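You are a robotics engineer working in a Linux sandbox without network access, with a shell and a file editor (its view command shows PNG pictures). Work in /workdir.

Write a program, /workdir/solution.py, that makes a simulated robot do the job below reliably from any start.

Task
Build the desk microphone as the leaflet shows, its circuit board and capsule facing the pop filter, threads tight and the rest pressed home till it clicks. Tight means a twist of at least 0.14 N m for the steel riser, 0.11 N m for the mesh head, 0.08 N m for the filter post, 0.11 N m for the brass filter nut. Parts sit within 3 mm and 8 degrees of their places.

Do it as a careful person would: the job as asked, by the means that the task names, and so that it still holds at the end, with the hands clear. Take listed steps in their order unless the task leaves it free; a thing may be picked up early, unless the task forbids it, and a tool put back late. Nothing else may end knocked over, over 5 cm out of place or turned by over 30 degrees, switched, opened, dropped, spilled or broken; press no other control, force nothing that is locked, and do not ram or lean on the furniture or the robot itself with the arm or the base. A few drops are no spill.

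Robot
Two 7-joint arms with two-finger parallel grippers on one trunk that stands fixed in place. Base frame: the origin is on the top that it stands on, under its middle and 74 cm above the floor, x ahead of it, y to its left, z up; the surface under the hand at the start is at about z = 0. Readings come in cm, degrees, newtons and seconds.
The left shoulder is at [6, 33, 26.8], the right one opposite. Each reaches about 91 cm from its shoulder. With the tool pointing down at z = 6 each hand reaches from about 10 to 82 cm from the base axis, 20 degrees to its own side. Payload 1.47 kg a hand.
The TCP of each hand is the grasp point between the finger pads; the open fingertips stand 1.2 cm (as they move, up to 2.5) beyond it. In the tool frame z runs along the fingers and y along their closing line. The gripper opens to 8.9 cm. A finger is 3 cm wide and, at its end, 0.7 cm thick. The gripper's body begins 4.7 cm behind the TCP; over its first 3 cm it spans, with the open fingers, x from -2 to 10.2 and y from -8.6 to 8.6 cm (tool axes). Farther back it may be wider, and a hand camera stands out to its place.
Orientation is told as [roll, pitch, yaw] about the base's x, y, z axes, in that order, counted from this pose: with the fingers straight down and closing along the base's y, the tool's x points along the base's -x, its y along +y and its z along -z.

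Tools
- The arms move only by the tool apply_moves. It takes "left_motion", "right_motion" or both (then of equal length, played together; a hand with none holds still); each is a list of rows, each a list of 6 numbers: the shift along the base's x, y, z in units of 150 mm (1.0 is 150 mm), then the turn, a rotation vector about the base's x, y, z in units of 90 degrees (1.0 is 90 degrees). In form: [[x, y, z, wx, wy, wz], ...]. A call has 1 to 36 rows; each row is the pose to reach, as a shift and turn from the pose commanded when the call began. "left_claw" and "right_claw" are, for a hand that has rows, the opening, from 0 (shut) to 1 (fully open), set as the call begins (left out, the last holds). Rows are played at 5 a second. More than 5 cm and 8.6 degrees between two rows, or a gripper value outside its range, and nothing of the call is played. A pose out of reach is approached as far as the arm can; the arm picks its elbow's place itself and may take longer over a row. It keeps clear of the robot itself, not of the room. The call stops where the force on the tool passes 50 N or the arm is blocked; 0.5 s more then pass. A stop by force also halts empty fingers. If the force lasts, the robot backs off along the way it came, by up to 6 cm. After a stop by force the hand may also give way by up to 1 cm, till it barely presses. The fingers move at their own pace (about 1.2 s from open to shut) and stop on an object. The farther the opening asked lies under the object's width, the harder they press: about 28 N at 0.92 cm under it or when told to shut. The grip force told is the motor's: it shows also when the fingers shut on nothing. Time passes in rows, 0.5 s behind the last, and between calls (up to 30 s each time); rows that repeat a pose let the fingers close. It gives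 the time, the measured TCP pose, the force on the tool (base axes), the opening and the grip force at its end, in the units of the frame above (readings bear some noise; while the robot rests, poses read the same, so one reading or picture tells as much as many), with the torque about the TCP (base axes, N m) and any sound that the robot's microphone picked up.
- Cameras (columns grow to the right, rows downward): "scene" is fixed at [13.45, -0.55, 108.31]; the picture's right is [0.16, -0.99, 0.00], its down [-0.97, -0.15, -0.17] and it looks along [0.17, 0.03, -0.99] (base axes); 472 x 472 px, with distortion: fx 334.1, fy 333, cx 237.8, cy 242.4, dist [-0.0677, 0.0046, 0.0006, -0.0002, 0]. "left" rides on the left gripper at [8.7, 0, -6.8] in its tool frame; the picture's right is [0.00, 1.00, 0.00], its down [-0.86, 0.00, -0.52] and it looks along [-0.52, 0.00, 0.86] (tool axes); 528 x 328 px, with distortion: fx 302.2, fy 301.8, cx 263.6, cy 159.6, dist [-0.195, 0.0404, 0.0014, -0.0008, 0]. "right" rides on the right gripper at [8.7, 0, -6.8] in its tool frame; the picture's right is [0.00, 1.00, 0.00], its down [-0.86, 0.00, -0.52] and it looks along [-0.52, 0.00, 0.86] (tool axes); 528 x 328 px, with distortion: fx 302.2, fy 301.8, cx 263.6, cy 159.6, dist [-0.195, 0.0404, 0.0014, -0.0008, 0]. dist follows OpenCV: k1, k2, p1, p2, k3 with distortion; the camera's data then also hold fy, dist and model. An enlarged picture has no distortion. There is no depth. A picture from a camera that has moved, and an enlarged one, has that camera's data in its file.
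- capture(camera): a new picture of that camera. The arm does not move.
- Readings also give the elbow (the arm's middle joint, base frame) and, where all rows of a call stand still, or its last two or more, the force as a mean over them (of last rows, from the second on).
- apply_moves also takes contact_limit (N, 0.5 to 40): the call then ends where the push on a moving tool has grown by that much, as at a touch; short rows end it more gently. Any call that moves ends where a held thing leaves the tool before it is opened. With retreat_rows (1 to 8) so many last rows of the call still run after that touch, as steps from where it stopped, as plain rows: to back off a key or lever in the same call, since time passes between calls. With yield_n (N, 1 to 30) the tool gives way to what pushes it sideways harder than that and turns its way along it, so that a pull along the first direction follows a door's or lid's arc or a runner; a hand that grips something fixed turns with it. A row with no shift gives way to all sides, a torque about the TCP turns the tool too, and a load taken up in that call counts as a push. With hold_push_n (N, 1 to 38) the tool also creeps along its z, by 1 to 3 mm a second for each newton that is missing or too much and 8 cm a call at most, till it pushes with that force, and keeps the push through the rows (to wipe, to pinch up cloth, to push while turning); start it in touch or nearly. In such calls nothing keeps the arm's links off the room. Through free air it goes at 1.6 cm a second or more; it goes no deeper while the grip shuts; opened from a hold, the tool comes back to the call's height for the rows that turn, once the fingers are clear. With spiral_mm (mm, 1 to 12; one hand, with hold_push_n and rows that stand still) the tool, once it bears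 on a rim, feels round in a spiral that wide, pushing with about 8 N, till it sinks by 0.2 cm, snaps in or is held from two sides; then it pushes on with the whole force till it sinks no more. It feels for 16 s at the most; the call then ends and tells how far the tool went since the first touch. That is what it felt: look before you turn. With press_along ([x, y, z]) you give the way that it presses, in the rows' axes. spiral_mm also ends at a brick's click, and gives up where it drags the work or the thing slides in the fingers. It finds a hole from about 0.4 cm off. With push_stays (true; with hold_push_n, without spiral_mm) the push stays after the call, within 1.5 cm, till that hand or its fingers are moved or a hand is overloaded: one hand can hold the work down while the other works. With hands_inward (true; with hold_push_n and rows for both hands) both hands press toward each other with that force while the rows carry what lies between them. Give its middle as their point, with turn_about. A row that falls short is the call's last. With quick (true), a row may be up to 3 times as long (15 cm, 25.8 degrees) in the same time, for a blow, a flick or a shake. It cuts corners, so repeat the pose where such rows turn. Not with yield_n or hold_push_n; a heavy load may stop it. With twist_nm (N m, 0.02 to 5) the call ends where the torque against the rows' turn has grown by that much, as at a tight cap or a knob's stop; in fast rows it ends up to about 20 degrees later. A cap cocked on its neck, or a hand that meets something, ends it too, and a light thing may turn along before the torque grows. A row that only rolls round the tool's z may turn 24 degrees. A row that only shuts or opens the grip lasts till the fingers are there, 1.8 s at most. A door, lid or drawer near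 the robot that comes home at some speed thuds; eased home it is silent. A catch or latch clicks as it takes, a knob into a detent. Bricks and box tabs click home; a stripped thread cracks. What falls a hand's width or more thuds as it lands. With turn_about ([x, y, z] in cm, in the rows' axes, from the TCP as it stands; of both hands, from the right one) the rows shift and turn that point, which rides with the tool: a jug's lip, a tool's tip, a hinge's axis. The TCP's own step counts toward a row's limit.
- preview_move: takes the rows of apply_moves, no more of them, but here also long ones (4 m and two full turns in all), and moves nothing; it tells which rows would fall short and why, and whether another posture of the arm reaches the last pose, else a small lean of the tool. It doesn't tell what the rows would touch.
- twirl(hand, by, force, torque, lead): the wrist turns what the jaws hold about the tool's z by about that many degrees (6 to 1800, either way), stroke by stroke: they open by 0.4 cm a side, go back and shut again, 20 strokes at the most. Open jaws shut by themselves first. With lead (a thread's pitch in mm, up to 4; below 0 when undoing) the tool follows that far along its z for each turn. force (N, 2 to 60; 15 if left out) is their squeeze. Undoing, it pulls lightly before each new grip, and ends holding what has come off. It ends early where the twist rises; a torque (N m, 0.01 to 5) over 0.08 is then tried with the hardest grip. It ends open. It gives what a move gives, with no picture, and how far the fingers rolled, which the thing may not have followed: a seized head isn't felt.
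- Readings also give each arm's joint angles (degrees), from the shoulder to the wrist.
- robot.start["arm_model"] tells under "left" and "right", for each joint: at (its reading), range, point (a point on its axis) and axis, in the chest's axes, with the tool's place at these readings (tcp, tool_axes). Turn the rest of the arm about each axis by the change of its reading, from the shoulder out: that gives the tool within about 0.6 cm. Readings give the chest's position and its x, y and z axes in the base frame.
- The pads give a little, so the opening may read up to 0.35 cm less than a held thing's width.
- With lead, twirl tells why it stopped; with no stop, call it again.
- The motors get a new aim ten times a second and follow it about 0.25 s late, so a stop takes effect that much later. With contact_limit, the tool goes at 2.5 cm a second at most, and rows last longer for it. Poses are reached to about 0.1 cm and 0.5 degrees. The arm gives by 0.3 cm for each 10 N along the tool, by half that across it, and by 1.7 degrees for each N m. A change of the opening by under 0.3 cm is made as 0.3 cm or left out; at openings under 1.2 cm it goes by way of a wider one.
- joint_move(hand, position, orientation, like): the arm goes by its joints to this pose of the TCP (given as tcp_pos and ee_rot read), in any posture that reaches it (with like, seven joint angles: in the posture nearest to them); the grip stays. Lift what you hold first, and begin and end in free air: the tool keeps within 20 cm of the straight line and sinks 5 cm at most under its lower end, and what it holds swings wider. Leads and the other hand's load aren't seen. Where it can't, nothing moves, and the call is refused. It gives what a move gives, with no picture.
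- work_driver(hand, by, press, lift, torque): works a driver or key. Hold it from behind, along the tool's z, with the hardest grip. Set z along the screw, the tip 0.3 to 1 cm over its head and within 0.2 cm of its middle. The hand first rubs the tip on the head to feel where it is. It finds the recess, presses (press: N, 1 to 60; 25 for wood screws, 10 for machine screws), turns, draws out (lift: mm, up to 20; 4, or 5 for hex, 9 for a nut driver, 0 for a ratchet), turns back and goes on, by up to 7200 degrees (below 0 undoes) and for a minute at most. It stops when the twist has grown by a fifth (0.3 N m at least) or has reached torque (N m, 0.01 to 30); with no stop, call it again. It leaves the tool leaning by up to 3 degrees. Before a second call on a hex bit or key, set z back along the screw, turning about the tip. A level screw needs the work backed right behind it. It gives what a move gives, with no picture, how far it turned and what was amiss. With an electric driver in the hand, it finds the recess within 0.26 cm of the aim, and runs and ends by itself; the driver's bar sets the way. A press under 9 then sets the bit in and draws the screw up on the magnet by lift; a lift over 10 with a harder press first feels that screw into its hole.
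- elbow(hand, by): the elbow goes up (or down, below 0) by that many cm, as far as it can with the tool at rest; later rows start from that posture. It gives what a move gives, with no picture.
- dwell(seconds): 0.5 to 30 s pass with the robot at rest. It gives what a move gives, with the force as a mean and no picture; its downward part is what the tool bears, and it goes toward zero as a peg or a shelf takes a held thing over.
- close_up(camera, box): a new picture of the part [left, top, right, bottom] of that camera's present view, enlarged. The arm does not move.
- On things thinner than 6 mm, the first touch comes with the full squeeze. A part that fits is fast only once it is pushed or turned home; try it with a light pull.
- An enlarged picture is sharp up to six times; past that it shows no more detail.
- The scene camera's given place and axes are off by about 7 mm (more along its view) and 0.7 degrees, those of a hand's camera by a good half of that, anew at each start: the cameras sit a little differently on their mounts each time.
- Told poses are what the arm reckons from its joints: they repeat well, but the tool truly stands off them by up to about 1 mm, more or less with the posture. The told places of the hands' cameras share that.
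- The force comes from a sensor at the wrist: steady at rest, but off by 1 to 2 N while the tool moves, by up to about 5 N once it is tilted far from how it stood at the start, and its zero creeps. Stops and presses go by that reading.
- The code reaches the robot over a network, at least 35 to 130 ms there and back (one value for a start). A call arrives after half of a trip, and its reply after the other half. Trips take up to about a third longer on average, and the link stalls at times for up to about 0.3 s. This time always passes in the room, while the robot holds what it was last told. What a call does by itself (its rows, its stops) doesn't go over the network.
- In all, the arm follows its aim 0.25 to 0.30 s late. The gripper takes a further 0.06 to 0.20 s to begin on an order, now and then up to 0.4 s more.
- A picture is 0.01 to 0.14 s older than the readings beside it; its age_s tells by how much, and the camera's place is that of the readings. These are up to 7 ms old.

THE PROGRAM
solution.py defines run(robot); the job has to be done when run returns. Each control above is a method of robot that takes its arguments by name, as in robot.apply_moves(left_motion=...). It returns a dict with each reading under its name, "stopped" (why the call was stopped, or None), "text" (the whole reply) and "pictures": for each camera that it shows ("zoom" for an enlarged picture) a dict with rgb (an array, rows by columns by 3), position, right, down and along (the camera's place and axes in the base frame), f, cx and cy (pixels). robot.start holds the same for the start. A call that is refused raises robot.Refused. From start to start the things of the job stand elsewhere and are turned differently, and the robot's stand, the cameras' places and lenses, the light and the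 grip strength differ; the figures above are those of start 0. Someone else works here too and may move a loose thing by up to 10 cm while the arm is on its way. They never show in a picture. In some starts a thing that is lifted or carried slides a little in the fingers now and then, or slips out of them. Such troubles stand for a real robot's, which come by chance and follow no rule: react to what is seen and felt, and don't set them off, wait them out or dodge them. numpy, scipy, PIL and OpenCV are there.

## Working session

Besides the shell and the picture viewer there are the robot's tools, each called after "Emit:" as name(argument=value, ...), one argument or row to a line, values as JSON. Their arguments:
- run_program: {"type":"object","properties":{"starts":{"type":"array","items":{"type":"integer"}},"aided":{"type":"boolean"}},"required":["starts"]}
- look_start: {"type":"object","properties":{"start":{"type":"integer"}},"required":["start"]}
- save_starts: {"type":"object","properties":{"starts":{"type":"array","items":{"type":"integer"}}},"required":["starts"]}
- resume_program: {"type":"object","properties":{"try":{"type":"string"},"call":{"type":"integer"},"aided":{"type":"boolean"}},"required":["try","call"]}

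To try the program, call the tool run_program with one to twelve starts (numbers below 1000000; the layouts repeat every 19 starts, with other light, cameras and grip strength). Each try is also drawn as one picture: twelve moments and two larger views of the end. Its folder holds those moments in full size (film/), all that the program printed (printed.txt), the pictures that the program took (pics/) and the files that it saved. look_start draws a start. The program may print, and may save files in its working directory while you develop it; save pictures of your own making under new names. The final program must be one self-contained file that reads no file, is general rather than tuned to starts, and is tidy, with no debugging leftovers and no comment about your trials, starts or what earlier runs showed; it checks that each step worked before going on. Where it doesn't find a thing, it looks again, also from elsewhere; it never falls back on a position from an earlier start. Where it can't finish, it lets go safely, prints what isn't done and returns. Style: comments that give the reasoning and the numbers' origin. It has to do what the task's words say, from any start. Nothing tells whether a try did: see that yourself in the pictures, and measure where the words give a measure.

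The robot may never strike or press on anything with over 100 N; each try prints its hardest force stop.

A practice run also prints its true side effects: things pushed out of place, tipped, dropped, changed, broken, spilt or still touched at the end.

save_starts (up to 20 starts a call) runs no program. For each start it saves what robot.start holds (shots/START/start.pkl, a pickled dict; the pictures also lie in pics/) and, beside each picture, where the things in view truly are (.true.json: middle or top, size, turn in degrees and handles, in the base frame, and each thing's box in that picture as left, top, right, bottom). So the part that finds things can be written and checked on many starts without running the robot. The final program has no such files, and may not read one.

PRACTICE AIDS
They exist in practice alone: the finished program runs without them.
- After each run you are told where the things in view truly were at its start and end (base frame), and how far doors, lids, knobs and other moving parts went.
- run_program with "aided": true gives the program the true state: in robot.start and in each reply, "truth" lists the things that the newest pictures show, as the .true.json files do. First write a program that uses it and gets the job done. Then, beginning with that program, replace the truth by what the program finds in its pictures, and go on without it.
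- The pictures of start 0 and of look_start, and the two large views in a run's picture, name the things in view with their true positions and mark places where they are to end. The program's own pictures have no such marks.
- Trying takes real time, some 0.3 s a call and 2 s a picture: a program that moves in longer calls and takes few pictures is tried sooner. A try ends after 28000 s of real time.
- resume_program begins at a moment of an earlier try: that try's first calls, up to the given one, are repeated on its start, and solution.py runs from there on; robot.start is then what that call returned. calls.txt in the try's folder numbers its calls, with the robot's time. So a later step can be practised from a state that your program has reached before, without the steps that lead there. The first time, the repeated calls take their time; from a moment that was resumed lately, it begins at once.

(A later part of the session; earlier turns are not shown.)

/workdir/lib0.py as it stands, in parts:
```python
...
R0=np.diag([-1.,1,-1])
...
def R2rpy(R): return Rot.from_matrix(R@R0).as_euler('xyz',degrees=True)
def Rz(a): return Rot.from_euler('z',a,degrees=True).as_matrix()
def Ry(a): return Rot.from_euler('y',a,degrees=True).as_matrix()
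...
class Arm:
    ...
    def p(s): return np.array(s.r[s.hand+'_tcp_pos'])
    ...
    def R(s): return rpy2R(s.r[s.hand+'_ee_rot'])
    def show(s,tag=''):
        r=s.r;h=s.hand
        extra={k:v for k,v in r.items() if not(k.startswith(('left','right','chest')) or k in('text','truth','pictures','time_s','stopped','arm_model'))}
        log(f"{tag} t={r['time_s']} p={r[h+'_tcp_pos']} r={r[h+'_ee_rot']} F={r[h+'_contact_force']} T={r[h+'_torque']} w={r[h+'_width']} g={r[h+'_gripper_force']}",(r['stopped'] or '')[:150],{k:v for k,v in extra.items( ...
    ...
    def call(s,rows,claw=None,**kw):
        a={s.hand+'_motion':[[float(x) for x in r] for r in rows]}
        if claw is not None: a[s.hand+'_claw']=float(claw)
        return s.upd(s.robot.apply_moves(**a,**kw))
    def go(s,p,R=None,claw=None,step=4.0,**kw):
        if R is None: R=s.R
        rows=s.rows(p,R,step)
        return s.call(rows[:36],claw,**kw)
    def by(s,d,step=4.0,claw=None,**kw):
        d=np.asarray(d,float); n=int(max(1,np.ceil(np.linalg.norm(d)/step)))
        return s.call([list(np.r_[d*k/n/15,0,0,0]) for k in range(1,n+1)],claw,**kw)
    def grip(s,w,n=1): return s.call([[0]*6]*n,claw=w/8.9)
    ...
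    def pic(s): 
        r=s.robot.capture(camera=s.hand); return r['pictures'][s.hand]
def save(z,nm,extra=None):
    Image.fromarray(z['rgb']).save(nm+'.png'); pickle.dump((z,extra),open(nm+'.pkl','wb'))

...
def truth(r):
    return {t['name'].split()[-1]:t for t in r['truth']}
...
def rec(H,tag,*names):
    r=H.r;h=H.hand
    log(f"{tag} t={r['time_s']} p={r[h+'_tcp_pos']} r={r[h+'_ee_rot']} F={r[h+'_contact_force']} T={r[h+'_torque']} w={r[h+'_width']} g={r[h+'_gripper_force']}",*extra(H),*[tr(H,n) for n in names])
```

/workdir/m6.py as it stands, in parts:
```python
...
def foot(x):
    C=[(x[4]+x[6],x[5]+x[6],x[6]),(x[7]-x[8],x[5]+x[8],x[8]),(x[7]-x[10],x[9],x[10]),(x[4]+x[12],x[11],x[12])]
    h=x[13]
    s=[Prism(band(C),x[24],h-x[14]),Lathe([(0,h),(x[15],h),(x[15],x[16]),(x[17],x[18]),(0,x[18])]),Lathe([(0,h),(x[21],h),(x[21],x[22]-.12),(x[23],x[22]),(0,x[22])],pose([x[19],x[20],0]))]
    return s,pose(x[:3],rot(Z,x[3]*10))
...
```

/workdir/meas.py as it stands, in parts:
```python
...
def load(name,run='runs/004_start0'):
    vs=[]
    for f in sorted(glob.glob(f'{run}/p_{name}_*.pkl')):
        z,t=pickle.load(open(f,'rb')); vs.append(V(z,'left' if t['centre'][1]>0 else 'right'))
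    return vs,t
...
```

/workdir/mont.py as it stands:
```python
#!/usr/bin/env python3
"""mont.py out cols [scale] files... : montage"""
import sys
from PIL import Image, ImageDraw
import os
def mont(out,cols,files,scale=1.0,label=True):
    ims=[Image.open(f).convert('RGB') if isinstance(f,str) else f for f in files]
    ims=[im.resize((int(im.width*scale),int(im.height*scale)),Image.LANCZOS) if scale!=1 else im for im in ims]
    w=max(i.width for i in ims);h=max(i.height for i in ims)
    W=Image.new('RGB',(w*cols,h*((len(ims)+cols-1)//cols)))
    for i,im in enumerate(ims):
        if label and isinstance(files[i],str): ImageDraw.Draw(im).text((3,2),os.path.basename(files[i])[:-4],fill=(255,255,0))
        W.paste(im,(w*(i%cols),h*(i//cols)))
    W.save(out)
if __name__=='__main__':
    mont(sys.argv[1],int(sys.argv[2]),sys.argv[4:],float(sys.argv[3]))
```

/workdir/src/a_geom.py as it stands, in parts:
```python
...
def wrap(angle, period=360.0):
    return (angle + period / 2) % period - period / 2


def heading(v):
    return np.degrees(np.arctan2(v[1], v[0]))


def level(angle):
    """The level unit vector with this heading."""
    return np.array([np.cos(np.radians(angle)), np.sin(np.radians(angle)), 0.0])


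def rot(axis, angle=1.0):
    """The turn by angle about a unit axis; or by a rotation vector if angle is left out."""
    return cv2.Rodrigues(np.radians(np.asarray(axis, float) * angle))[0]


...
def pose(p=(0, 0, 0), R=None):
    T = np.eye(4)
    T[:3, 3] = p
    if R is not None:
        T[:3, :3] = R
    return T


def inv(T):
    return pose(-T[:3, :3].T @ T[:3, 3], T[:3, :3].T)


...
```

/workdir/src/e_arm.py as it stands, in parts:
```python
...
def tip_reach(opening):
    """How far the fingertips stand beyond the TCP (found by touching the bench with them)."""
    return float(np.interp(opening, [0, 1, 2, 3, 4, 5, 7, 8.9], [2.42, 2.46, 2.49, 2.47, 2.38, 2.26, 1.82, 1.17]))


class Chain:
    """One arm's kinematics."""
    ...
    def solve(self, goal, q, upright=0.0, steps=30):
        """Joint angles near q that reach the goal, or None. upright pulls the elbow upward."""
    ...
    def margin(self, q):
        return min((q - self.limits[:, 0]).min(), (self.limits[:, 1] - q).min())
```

```bash
cd /workdir; D=$(ls -d runs/* | tail -1); echo $D; cat $D/log.txt; tail -1 $D/calls.txt
```

```text
runs/009_start0
pre t=45.2 p=[38.41, 5.43, 7.8] r=[-0.3, 0.0, -20.0] F=[0.2, 0.1, -0.9] T=[0.0, 0.02, 0.01] w=2.16 g=28.3
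touch t=47.8 p=[38.42, 5.43, 7.05] r=[-0.3, 0.0, -20.0] F=[-0.1, 0.3, 0.4] T=[0.03, 0.04, 0.01] w=2.16 g=27.5 stopped in row 10 (left hand): the force on the tool changed by as much as was asked; the commanded pose now lies on the row's line, as far along as the tool got ([38.4, 5.3, 5.1], -32.0, 0, [2.6, 7.6])
push t=49.4 p=[38.39, 5.49, 6.7] r=[-0.2, 0.2, -19.9] F=[-0.5, 0.4, -1.3] T=[-0.03, -0.04, 0.0] w=2.16 g=28.0 ([38.4, 5.4, 4.8], -31.0, 0, [2.3, 7.3])
twirl t=76.5 p=[38.44, 5.52, 6.56] r=[0.0, 0.5, -20.2] F=[0.0, -0.2, 0.0] T=[0.03, 0.0, 0.0] w=3.28 g=0.0 fingers rolled: 360.0 strokes: 3 ([38.3, 5.4, 4.4], -32.0, 0, [1.9, 6.9]) ([40.1, 6.7, 1.4], 8.0, 0, [0.0, 2.7])
twirl t=132.8 p=[38.45, 5.52, 6.14] r=[0.5, 0.7, 3.2] F=[0.2, 0.0, 0.2] T=[0.01, 0.03, 0.0] w=3.32 g=0.1 fingers rolled: 709.0 strokes: 6 stopped: the twist at the wrist rose to the torque asked for ([38.3, 5.5, 4.1], -71.0, 0, [1.6, 6.6]) ([40.1, 6.7, 1.4], 8.0, 0, [0.0, 2.7])
[141.6, -49.5, -97.9, 132.1, -60.6, 59.7, -94.4]
twirl t=144.5 p=[38.44, 5.52, 6.13] r=[0.3, 0.8, 1.3] F=[-0.1, 0.4, -0.1] T=[-0.05, -0.02, -0.01] w=3.28 g=0.0 fingers rolled: 1.0 strokes: 2 stopped: the twist at the wrist rose to the torque asked for ([38.3, 5.5, 4.1], -72.0, 0, [1.6, 6.6]) ([40.1, 6.7, 1.4], 8.0, 0, [0.0, 2.7])
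[141.4, -49.8, -97.8, 132.2, -60.8, 59.7, -96.3]
twirl t=156.2 p=[38.41, 5.52, 6.12] r=[0.2, 0.9, 0.4] F=[-0.2, -0.3, 0.1] T=[0.04, -0.03, 0.0] w=3.28 g=0.1 fingers rolled: 1.0 strokes: 2 stopped: the twist at the wrist rose to the torque asked for ([38.3, 5.5, 4.1], -72.0, 0, [1.6, 6.6]) ([40.1, 6.7, 1.4], 8.0, 0, [0.0, 2.7])
[141.3, -49.9, -97.7, 132.3, -60.8, 59.7, -97.2]
32 156.2 s twirl
```

```bash
cd /workdir
cat > exp_common.py <<'EOF'
CH={}
def chains(robot):
    d=pickle.load(open('/workdir/shots/0/start.pkl','rb')) if 0 else None
    for h in ('left','right'): CH[h]=Chain(MODEL[h],pose([0,0,26.81]))
def canon(h,p,R,q7=None):
    ch=CH[h]; sg=-1 if h=='left' else 1; best=None
    for s in ((q7,) if q7 is not None else (-120,0,120)):
        q=ch.solve(pose(p,R),[sg*heading(np.array(p)-ch.shoulder),-20,0,130,0,80,s],0.5,60)
        if q is not None and (best is None or ch.margin(q)>ch.margin(best)): best=q
    return [float(x) for x in best]
def jm(H,p,R): H.jm(p,R,like=canon(H.hand,p,R))
def park(H):
    H.go([*H.p[:2],max(33,H.p[2])]); s=1 if H.hand=='left' else -1
    jm(H,[16,s*58,35],Rz(s*120)@R0)
def TIP(w): return tip_reach(w)
def turn_to(H,p,yaw,step=3):
    # upright tool, choosing the way round that joint 7 allows
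    y0=R2rpy(H.R)[2]; d=wrap(yaw-y0); q7=H.r[H.hand+'_joint angles'][6]; sg=1 if H.hand=='left' else -1
    sh=CH[H.hand].shoulder; dh=wrap(heading(np.array(p)-sh)-heading(H.p-sh))
    if abs(q7+sg*(d-dh))>172: d-=360*np.sign(d)
    n=int(np.ceil(abs(d)/150)) or 1; p0=H.p
    for k in range(1,n+1): H.go(p0+(np.array(p)-p0)*k/n,Rz(y0+d*k/n)@R0,step=step)
def pick(H,n,yaw,tipz,w,off=(0,0,0),opening=1.6):
    t=truth(H.r)[n]; c=np.array(t['centre'])+rot(Z,t['yaw'])@off
    H.go([*H.p[:2],max(33,H.p[2])]); R=Rz(yaw)@R0
    jm(H,[*c[:2],33],R); H.go([*c[:2],t['foot_top_z'][1]+5],R,claw=min(1,(w+opening)/8.9))
    H.go([*c[:2],tipz+TIP(w)],R,contact_limit=5); H.grip(0); rec(H,'grip',n)
def carry(H,n,xy,bottom,yaw,via,off=(0,0,0)):
    H.go([*H.p[:2],via]); turn_to(H,[*xy,via],yaw)
    t=truth(H.r)[n]; H.go([*xy,H.p[2]+bottom-t['foot_top_z'][0]],Rz(yaw)@R0)
    t=truth(H.r)[n]; c=np.array(t['centre'])+rot(Z,t['yaw'])@off
    H.go(H.p+[xy[0]-c[0],xy[1]-c[1],0],Rz(yaw)@R0); rec(H,'hover',n)
    save(H.pic(),'h_'+n,dict(hand=H.hand,p=H.p,R=H.R,t=truth(H.r)))
def press(H,n,forces=(4,10,16,22,28)):
    H.by([0,0,-3],step=.15,contact_limit=3); rec(H,'touch',n)
    for f in forces:
        H.call([[0]*6]*8,hold_push_n=f); rec(H,f'push{f}',n)
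        if 'click' in H.r['text']: break
def release(H,n,w):
    H.grip(w+1.5); H.by([0,0,6]); rec(H,'released',n,'foot')
def standup(H,n,al,along,w,spot,d=0.9,xc=0.6,length=None,tilt=90,axis_z=None):
    t=truth(H.r)[n]; a=level(t['yaw']); Rp=rot(Z,t['yaw'])@rot(Y,tilt)
    o=np.array(t['centre'])-Rp[:,2]*t['size'][2]/2
    if axis_z: o[2]=axis_z
    c=o+Rp[:,2]*along; R=Rz(t['yaw']+180)@Ry(-al)@R0; p=c-R@[xc,0,TIP(w)-d]
    H.go([*H.p[:2],max(33,H.p[2])]); jm(H,p+[0,0,30],R); H.go(p+[0,0,5],R,claw=(w+1.6)/8.9); H.go(p,R,contact_limit=5); H.grip(0); rec(H,'grip',n)
    G=inv(pose(H.p,H.R))@pose(o,Rp); H.by([0,0,14])
    save(H.pic(),'t_'+n,dict(hand=H.hand,p=H.p,R=H.R,G=G))
    sh=CH[H.hand].shoulder; spot=np.array([*spot,0.])
    Tt=min((pose(spot,rot(Z,h))@inv(G) for h in range(0,360,5)),key=lambda Tt:abs(wrap(heading(-Tt[:3,2])-heading(spot-sh)-(10 if H.hand=='left' else -10))))
    turn_to(H,[*H.p],R2rpy(H.R)[2]); turn_to(H,[*Tt[:2,3],16],heading(-Tt[:3,2]))
    H.go(Tt[:3,3]+[0,0,10],Tt[:3,:3],step=3); H.go(Tt[:3,3]+[0,0,1],Tt[:3,:3]); H.by([0,0,-1.5],step=.1,contact_limit=2); rec(H,'set',n)
    H.grip(w+1.6); H.by(-H.R[:,2]*5+[0,0,1.5]); H.by([0,0,12]); rec(H,'stood',n)
    H.go(H.p+[0,0,10],Rz(heading(-Tt[:3,2]))@R0)
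STUD=np.array([38.33,5.46])
EOF
python3 - <<'EOF'
import pickle
d=pickle.load(open('/workdir/shots/0/start.pkl','rb'))
open('/workdir/exp_common.py','a').write('MODEL='+repr(d['arm_model'])+'\n')
EOF
cat src/a_geom.py src/b_shapes.py src/c_parts.py src/e_arm.py lib0.py exp_common.py > exp_base.py; cat exp_base.py > solution.py; cat >> solution.py <<'EOF'
def run(robot):
    chains(robot); L=Arm(robot,'left'); A=Arm(robot,'right')
    pick(L,'mount',60,0.3,5.8); carry(L,'mount',STUD,7.2,60,14); press(L,'mount'); release(L,'mount',5.8)
    standup(L,'frame',30,1.0,3.9,(33,20),d=1.4,xc=0.5)
    t=truth(L.r)['frame']
    pick(L,'frame',t['yaw'],1.1,3.9); carry(L,'frame',STUD,8.8,8,16); press(L,'frame'); release(L,'frame',3.9)
    t=truth(L.r)['board']
    pick(L,'board',t['yaw']+90+180,2.5,0.7); carry(L,'board',STUD,14.4,98,22)
    L.by([0,0,-3],step=.15,contact_limit=3); rec(L,'touch','board')
    save(L.pic(),'h_board2',dict(hand='left',p=L.p,R=L.R,t=truth(L.r)))
EOF
```

```text
(no output)
```

Emit:
resume_program(
  try="009_start0",
  call=32,
  aided=true,
)

```text
start 0: the program ran to its end; ended at 294 s after 66 calls; force stops 0; side effects: dm board is still touched; picture: runs/010_start0/film.png
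truly, at the start (base frame, cm): cast microphone foot middle [40.1, 6.7, 1.4], turned 8.0 degrees; circuit board middle [22.9, 11.4, 2.0], turned -117.0 degrees; blue body sleeve middle [34.0, 32.1, 2.5], turned -63.0 degrees; red trim ring middle [11.4, -12.9, 0.3], turned 95.0 degrees; pop filter middle [39.6, -26.0, 3.9], turned 148.0 degrees; steel riser middle [20.9, 6.2, 1.1], turned 6.0 degrees; shock mount middle [35.5, 41.6, 1.3], turned 99.0 degrees; microphone frame middle [18.6, -2.4, 2.0], turned 58.0 degrees; copper capsule deck middle [27.2, -18.5, 1.4], turned -92.0 degrees; gold capsule middle [52.7, -20.6, 0.7], turned -24.0 degrees; mesh head middle [49.5, -9.1, 2.1], turned 176.0 degrees; filter post middle [57.5, -6.2, 7.2], turned -81.0 degrees; brass filter nut middle [35.0, -5.5, 0.7], turned -67.0 degrees; leaflet middle [65.6, 23.6, 13.3], turned -84.0 degrees; solder station heat knob middle [63.0, -49.1, 2.8], turned to 0.0 degrees (shut 0.0, open 270.0)
truly, at the end (base frame, cm): cast microphone foot middle [40.1, 6.7, 1.4], turned 8.0 degrees; circuit board middle [38.3, 5.4, 13.4], turned -172.0 degrees; blue body sleeve middle [34.0, 32.1, 2.5], turned -63.0 degrees; red trim ring middle [11.4, -12.9, 0.3], turned 95.0 degrees; pop filter middle [39.6, -26.0, 3.9], turned 148.0 degrees; steel riser middle [38.3, 5.5, 4.1], turned -72.0 degrees; shock mount middle [38.3, 5.5, 6.9], turned 97.0 degrees; microphone frame middle [18.0, -9.5, 1.9], turned -165.0 degrees; copper capsule deck middle [27.2, -18.5, 1.4], turned -92.0 degrees; gold capsule middle [52.7, -20.6, 0.7], turned -24.0 degrees; mesh head middle [49.5, -9.1, 2.1], turned 176.0 degrees; filter post middle [57.5, -6.2, 7.2], turned -81.0 degrees; brass filter nut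 middle [35.0, -5.5, 0.7], turned -67.0 degrees; leaflet middle [69.1, 24.3, 13.3], turned -81.0 degrees
truly, parts that move: solder station heat knob turns from 0 (shut) to 270 (open) degrees: 0 at the start, 0 to 0 on the way, 0 at the end
```

```bash
cd /workdir; D=$(ls -d runs/* | tail -1); echo $D; sed 's/stopped in row \([0-9]*\) (\(left\|right\) hand): the force on the tool changed.*tool got/CONTACT/' $D/log.txt; tail -1 $D/calls.txt; python3 mont.py pics/m.png 3 1 $D/[ht]_*.png
```

```text
runs/010_start0
grip t=168.6 p=[35.53, 41.64, 2.38] r=[0.0, -0.2, 60.0] F=[0.0, -0.1, 0.5] T=[0.01, -0.01, 0.0] w=5.76 g=27.1 ([35.6, 41.6, 1.3], 99.0, 0, [0.0, 2.5])
hover t=175.1 p=[38.27, 5.47, 9.6] r=[-0.1, -0.1, 60.0] F=[0.1, -0.5, -0.2] T=[0.08, 0.0, 0.0] w=5.76 g=27.2 ([38.2, 5.5, 8.5], 99.0, 0, [7.2, 9.8])
touch t=178.2 p=[38.36, 5.47, 8.11] r=[0.0, -0.1, 60.0] F=[-0.2, -0.3, 0.4] T=[0.06, -0.03, 0.0] w=5.76 g=27.0 CONTACT ([38.3, 5.5, 7.0], 99.0, 0, [5.8, 8.3])
push4 t=180.5 p=[38.4, 5.44, 8.1] r=[-0.1, -0.1, 60.0] F=[-0.7, 0.3, 3.9] T=[0.09, 0.07, 0.0] w=5.76 g=27.1 ([38.4, 5.4, 7.0], 99.0, 0, [5.7, 8.3])
push10 t=182.7 p=[38.4, 5.44, 8.09] r=[-0.1, -0.1, 60.0] F=[-2.0, 1.3, 10.3] T=[0.12, 0.12, 0.0] w=5.76 g=26.6 ([38.4, 5.4, 7.0], 99.0, 0, [5.7, 8.3])
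push16 t=184.9 p=[38.41, 5.43, 8.07] r=[-0.2, -0.1, 59.9] F=[-4.1, 3.0, 15.4] T=[0.15, 0.15, -0.01] w=5.76 g=27.7 ([38.4, 5.4, 7.0], 99.0, 0, [5.7, 8.2])
push22 t=187.1 p=[38.38, 5.45, 7.7] r=[0.1, 0.0, 60.0] F=[-5.9, 4.1, 19.7] T=[0.23, 0.17, 0.03] w=5.76 g=27.4 ([38.4, 5.4, 7.0], 97.0, 0, [5.7, 8.2])
push28 t=189.3 p=[38.34, 5.45, 6.23] r=[0.1, 0.0, 60.3] F=[-7.4, 4.3, 20.5] T=[0.17, 0.16, 0.21] w=5.72 g=24.9 heard: snap ([38.3, 5.5, 6.9], 97.0, 0, [5.6, 8.1])
released t=192.0 p=[38.3, 5.49, 11.34] r=[0.1, 0.1, 59.8] F=[-0.3, 0.0, 0.3] T=[0.01, -0.04, 0.0] w=7.28 g=0.0 ([38.3, 5.5, 6.9], 97.0, 0, [5.6, 8.1]) ([40.1, 6.7, 1.4], 8.0, 0, [0.0, 2.7])
grip t=204.8 p=[17.36, -4.24, 3.1] r=[0.3, -30.1, -122.1] F=[-0.2, -0.1, 0.2] T=[0.03, -0.04, -0.01] w=0.0 g=20.2 ([18.4, -11.0, 1.9], -164.0, 90, [-0.4, 4.2])
set t=223.1 p=[33.96, 19.74, 2.56] r=[-0.3, 60.6, -16.1] F=[-1.5, 1.3, 3.8] T=[0.08, 0.0, -0.07] w=0.0 g=19.8 CONTACT ([18.4, -11.0, 1.9], -164.0, 90, [-0.4, 4.2])
stood t=227.1 p=[38.19, 18.52, 18.51] r=[-0.5, 60.0, -15.9] F=[-0.4, -0.1, 0.3] T=[0.02, -0.06, -0.01] w=5.48 g=0.1 ([18.4, -11.0, 1.9], -164.0, 90, [-0.4, 4.2])
grip t=241.7 p=[18.46, -11.12, 6.19] r=[0.2, 0.1, -164.0] F=[-0.1, 0.2, 5.9] T=[-0.01, 0.03, 0.0] w=0.0 g=22.6 ([18.0, -9.5, 1.9], -165.0, 90, [-0.4, 4.2])
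hover t=252.6 p=[58.65, 20.47, 25.16] r=[0.1, 0.0, 8.0] F=[0.1, 0.0, -0.1] T=[0.0, 0.03, 0.0] w=0.0 g=22.2 ([18.0, -9.5, 1.9], -165.0, 90, [-0.4, 4.2])
touch t=257.4 p=[58.63, 20.41, 22.21] r=[0.1, 0.1, 8.0] F=[-0.4, -0.4, 0.1] T=[0.06, -0.04, 0.0] w=0.0 g=22.3 ([18.0, -9.5, 1.9], -165.0, 90, [-0.4, 4.2])
push4 t=259.6 p=[58.6, 20.43, 20.76] r=[0.1, 0.1, 8.0] F=[0.0, -0.4, 0.2] T=[0.06, 0.0, 0.0] w=0.0 g=23.0 ([18.0, -9.5, 1.9], -165.0, 90, [-0.4, 4.2])
push10 t=261.8 p=[58.68, 20.43, 17.46] r=[0.1, 0.1, 8.1] F=[-0.4, -0.4, 0.0] T=[0.06, -0.05, 0.0] w=0.0 g=23.1 ([18.0, -9.5, 1.9], -165.0, 90, [-0.4, 4.2])
push16 t=264.0 p=[58.64, 20.46, 12.71] r=[0.1, 0.1, 8.1] F=[0.1, -0.3, -0.3] T=[0.05, 0.01, 0.01] w=0.0 g=22.1 ([18.0, -9.5, 1.9], -165.0, 90, [-0.4, 4.2])
push22 t=266.2 p=[58.58, 20.46, 8.02] r=[0.1, 0.1, 8.1] F=[-0.7, -0.9, 1.7] T=[0.09, 0.02, 0.0] w=0.0 g=22.8 ([18.0, -9.5, 1.9], -165.0, 90, [-0.4, 4.2])
push28 t=268.5 p=[58.52, 20.41, 3.21] r=[0.2, 0.1, 8.1] F=[-1.1, -1.0, 1.7] T=[0.09, 0.04, -0.01] w=0.0 g=22.6 ([18.0, -9.5, 1.9], -165.0, 90, [-0.4, 4.2])
released t=271.1 p=[58.57, 20.47, 9.23] r=[0.1, 0.2, 8.0] F=[-0.1, -0.3, 0.2] T=[0.05, 0.0, -0.01] w=5.44 g=0.0 ([18.0, -9.5, 1.9], -165.0, 90, [-0.4, 4.2]) ([40.1, 6.7, 1.4], 8.0, 0, [0.0, 2.7])
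grip t=283.2 p=[22.91, 11.44, 4.96] r=[-0.1, 0.1, 153.1] F=[-0.1, -0.2, 0.1] T=[0.04, -0.01, 0.01] w=0.68 g=27.8 ([22.9, 11.4, 2.0], -117.0, 0, [0.0, 4.0])
hover t=288.8 p=[38.42, 5.4, 19.37] r=[-0.1, 0.1, 97.8] F=[0.2, 0.1, 0.0] T=[-0.02, 0.03, 0.0] w=0.68 g=28.0 ([38.4, 5.4, 16.5], -172.0, 0, [14.5, 18.5])
touch t=293.6 p=[38.4, 5.45, 16.34] r=[0.0, 0.1, 97.8] F=[-0.2, -0.3, 0.0] T=[0.05, -0.02, 0.0] w=0.68 g=27.5 ([38.3, 5.4, 13.4], -172.0, 0, [11.4, 15.4])
98 293.7 s capture
```

View /workdir/pics/m.png

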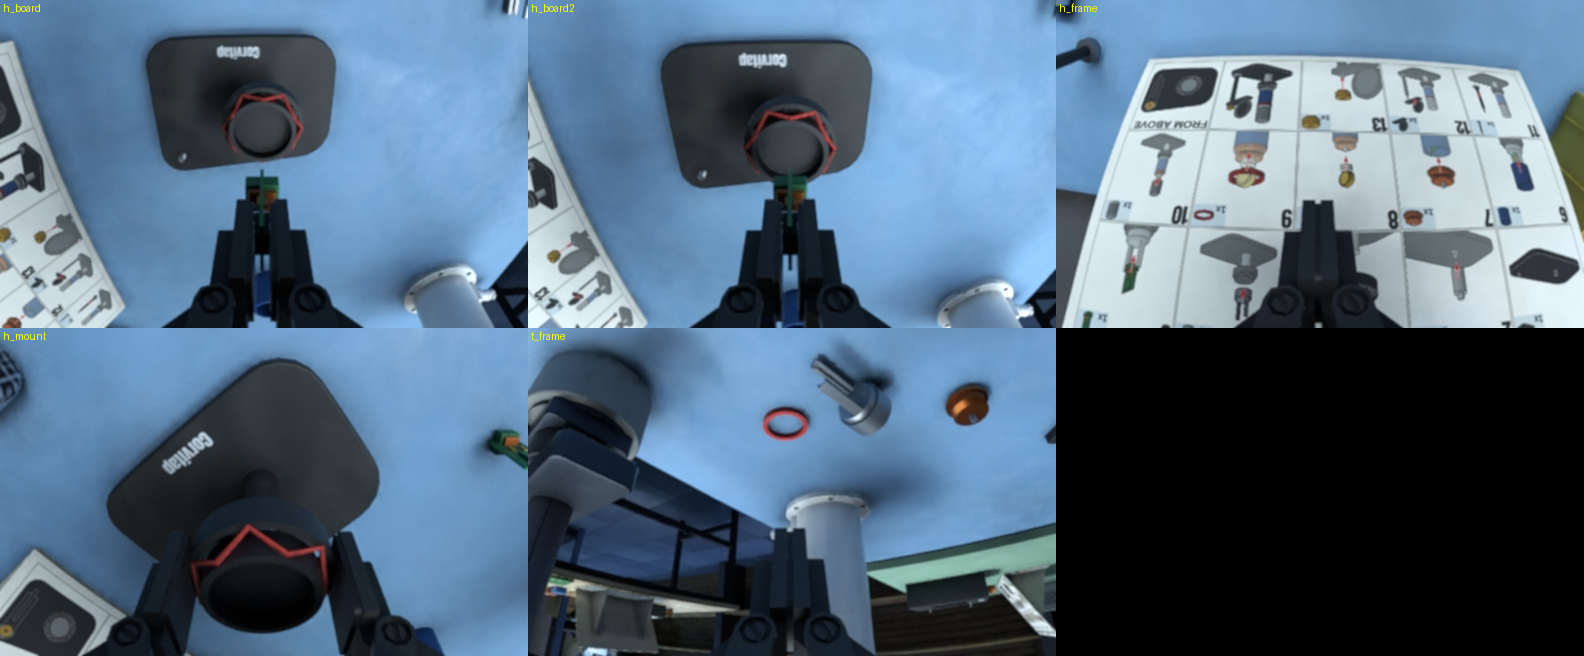

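```bash
cd /workdir && ls -la && ls runs src
```

```text
total 148
drwxr-xr-x  7 agent agent  4096 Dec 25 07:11 .
drwxr-xr-x 22 root  root   4096 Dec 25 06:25 ..
-rw-r--r--  1 agent agent   293 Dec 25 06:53 cams0.pkl
-rw-r--r--  1 agent agent  1404 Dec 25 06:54 dims.pkl
-rw-r--r--  1 agent agent 22310 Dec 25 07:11 exp_base.py
-rw-r--r--  1 agent agent  4782 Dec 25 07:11 exp_common.py
-rw-r--r--  1 agent agent  1060 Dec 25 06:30 explore1.py
-rw-r--r--  1 agent agent   927 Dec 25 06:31 explore2.py
-rw-r--r--  1 agent agent  3969 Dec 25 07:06 lib0.py
-rw-r--r--  1 agent agent  2208 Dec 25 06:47 m1.py
-rw-r--r--  1 agent agent  1340 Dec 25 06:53 m2.py
-rw-r--r--  1 agent agent  3283 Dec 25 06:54 m3.py
-rw-r--r--  1 agent agent  1336 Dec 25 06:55 m4.py
-rw-r--r--  1 agent agent  1114 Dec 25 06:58 m5.py
-rw-r--r--  1 agent agent  1460 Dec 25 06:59 m6.py
-rw-r--r--  1 agent agent  1747 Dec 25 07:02 m7.py
-rw-r--r--  1 agent agent  6057 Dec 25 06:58 meas.py
-rw-r--r--  1 agent agent   805 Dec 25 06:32 mont.py
drwxr-xr-x  2 agent agent  4096 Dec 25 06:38 pics
drwxr-xr-x 11 agent agent  4096 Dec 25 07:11 runs
drwxr-xr-x 21 agent agent  4096 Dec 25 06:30 shots
-rw-r--r--  1 agent agent 22929 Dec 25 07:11 solution.py
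drwxr-xr-x  2 agent agent  4096 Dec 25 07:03 src
drwxr-xr-x  3 agent agent  4096 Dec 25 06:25 start0
runs:
002_start0
003_start0
004_start0
005_start0
006_start0
007_start0
008_start0
009_start0
010_start0

src:
a_geom.py
b_shapes.py
c_parts.py
e_arm.py
```

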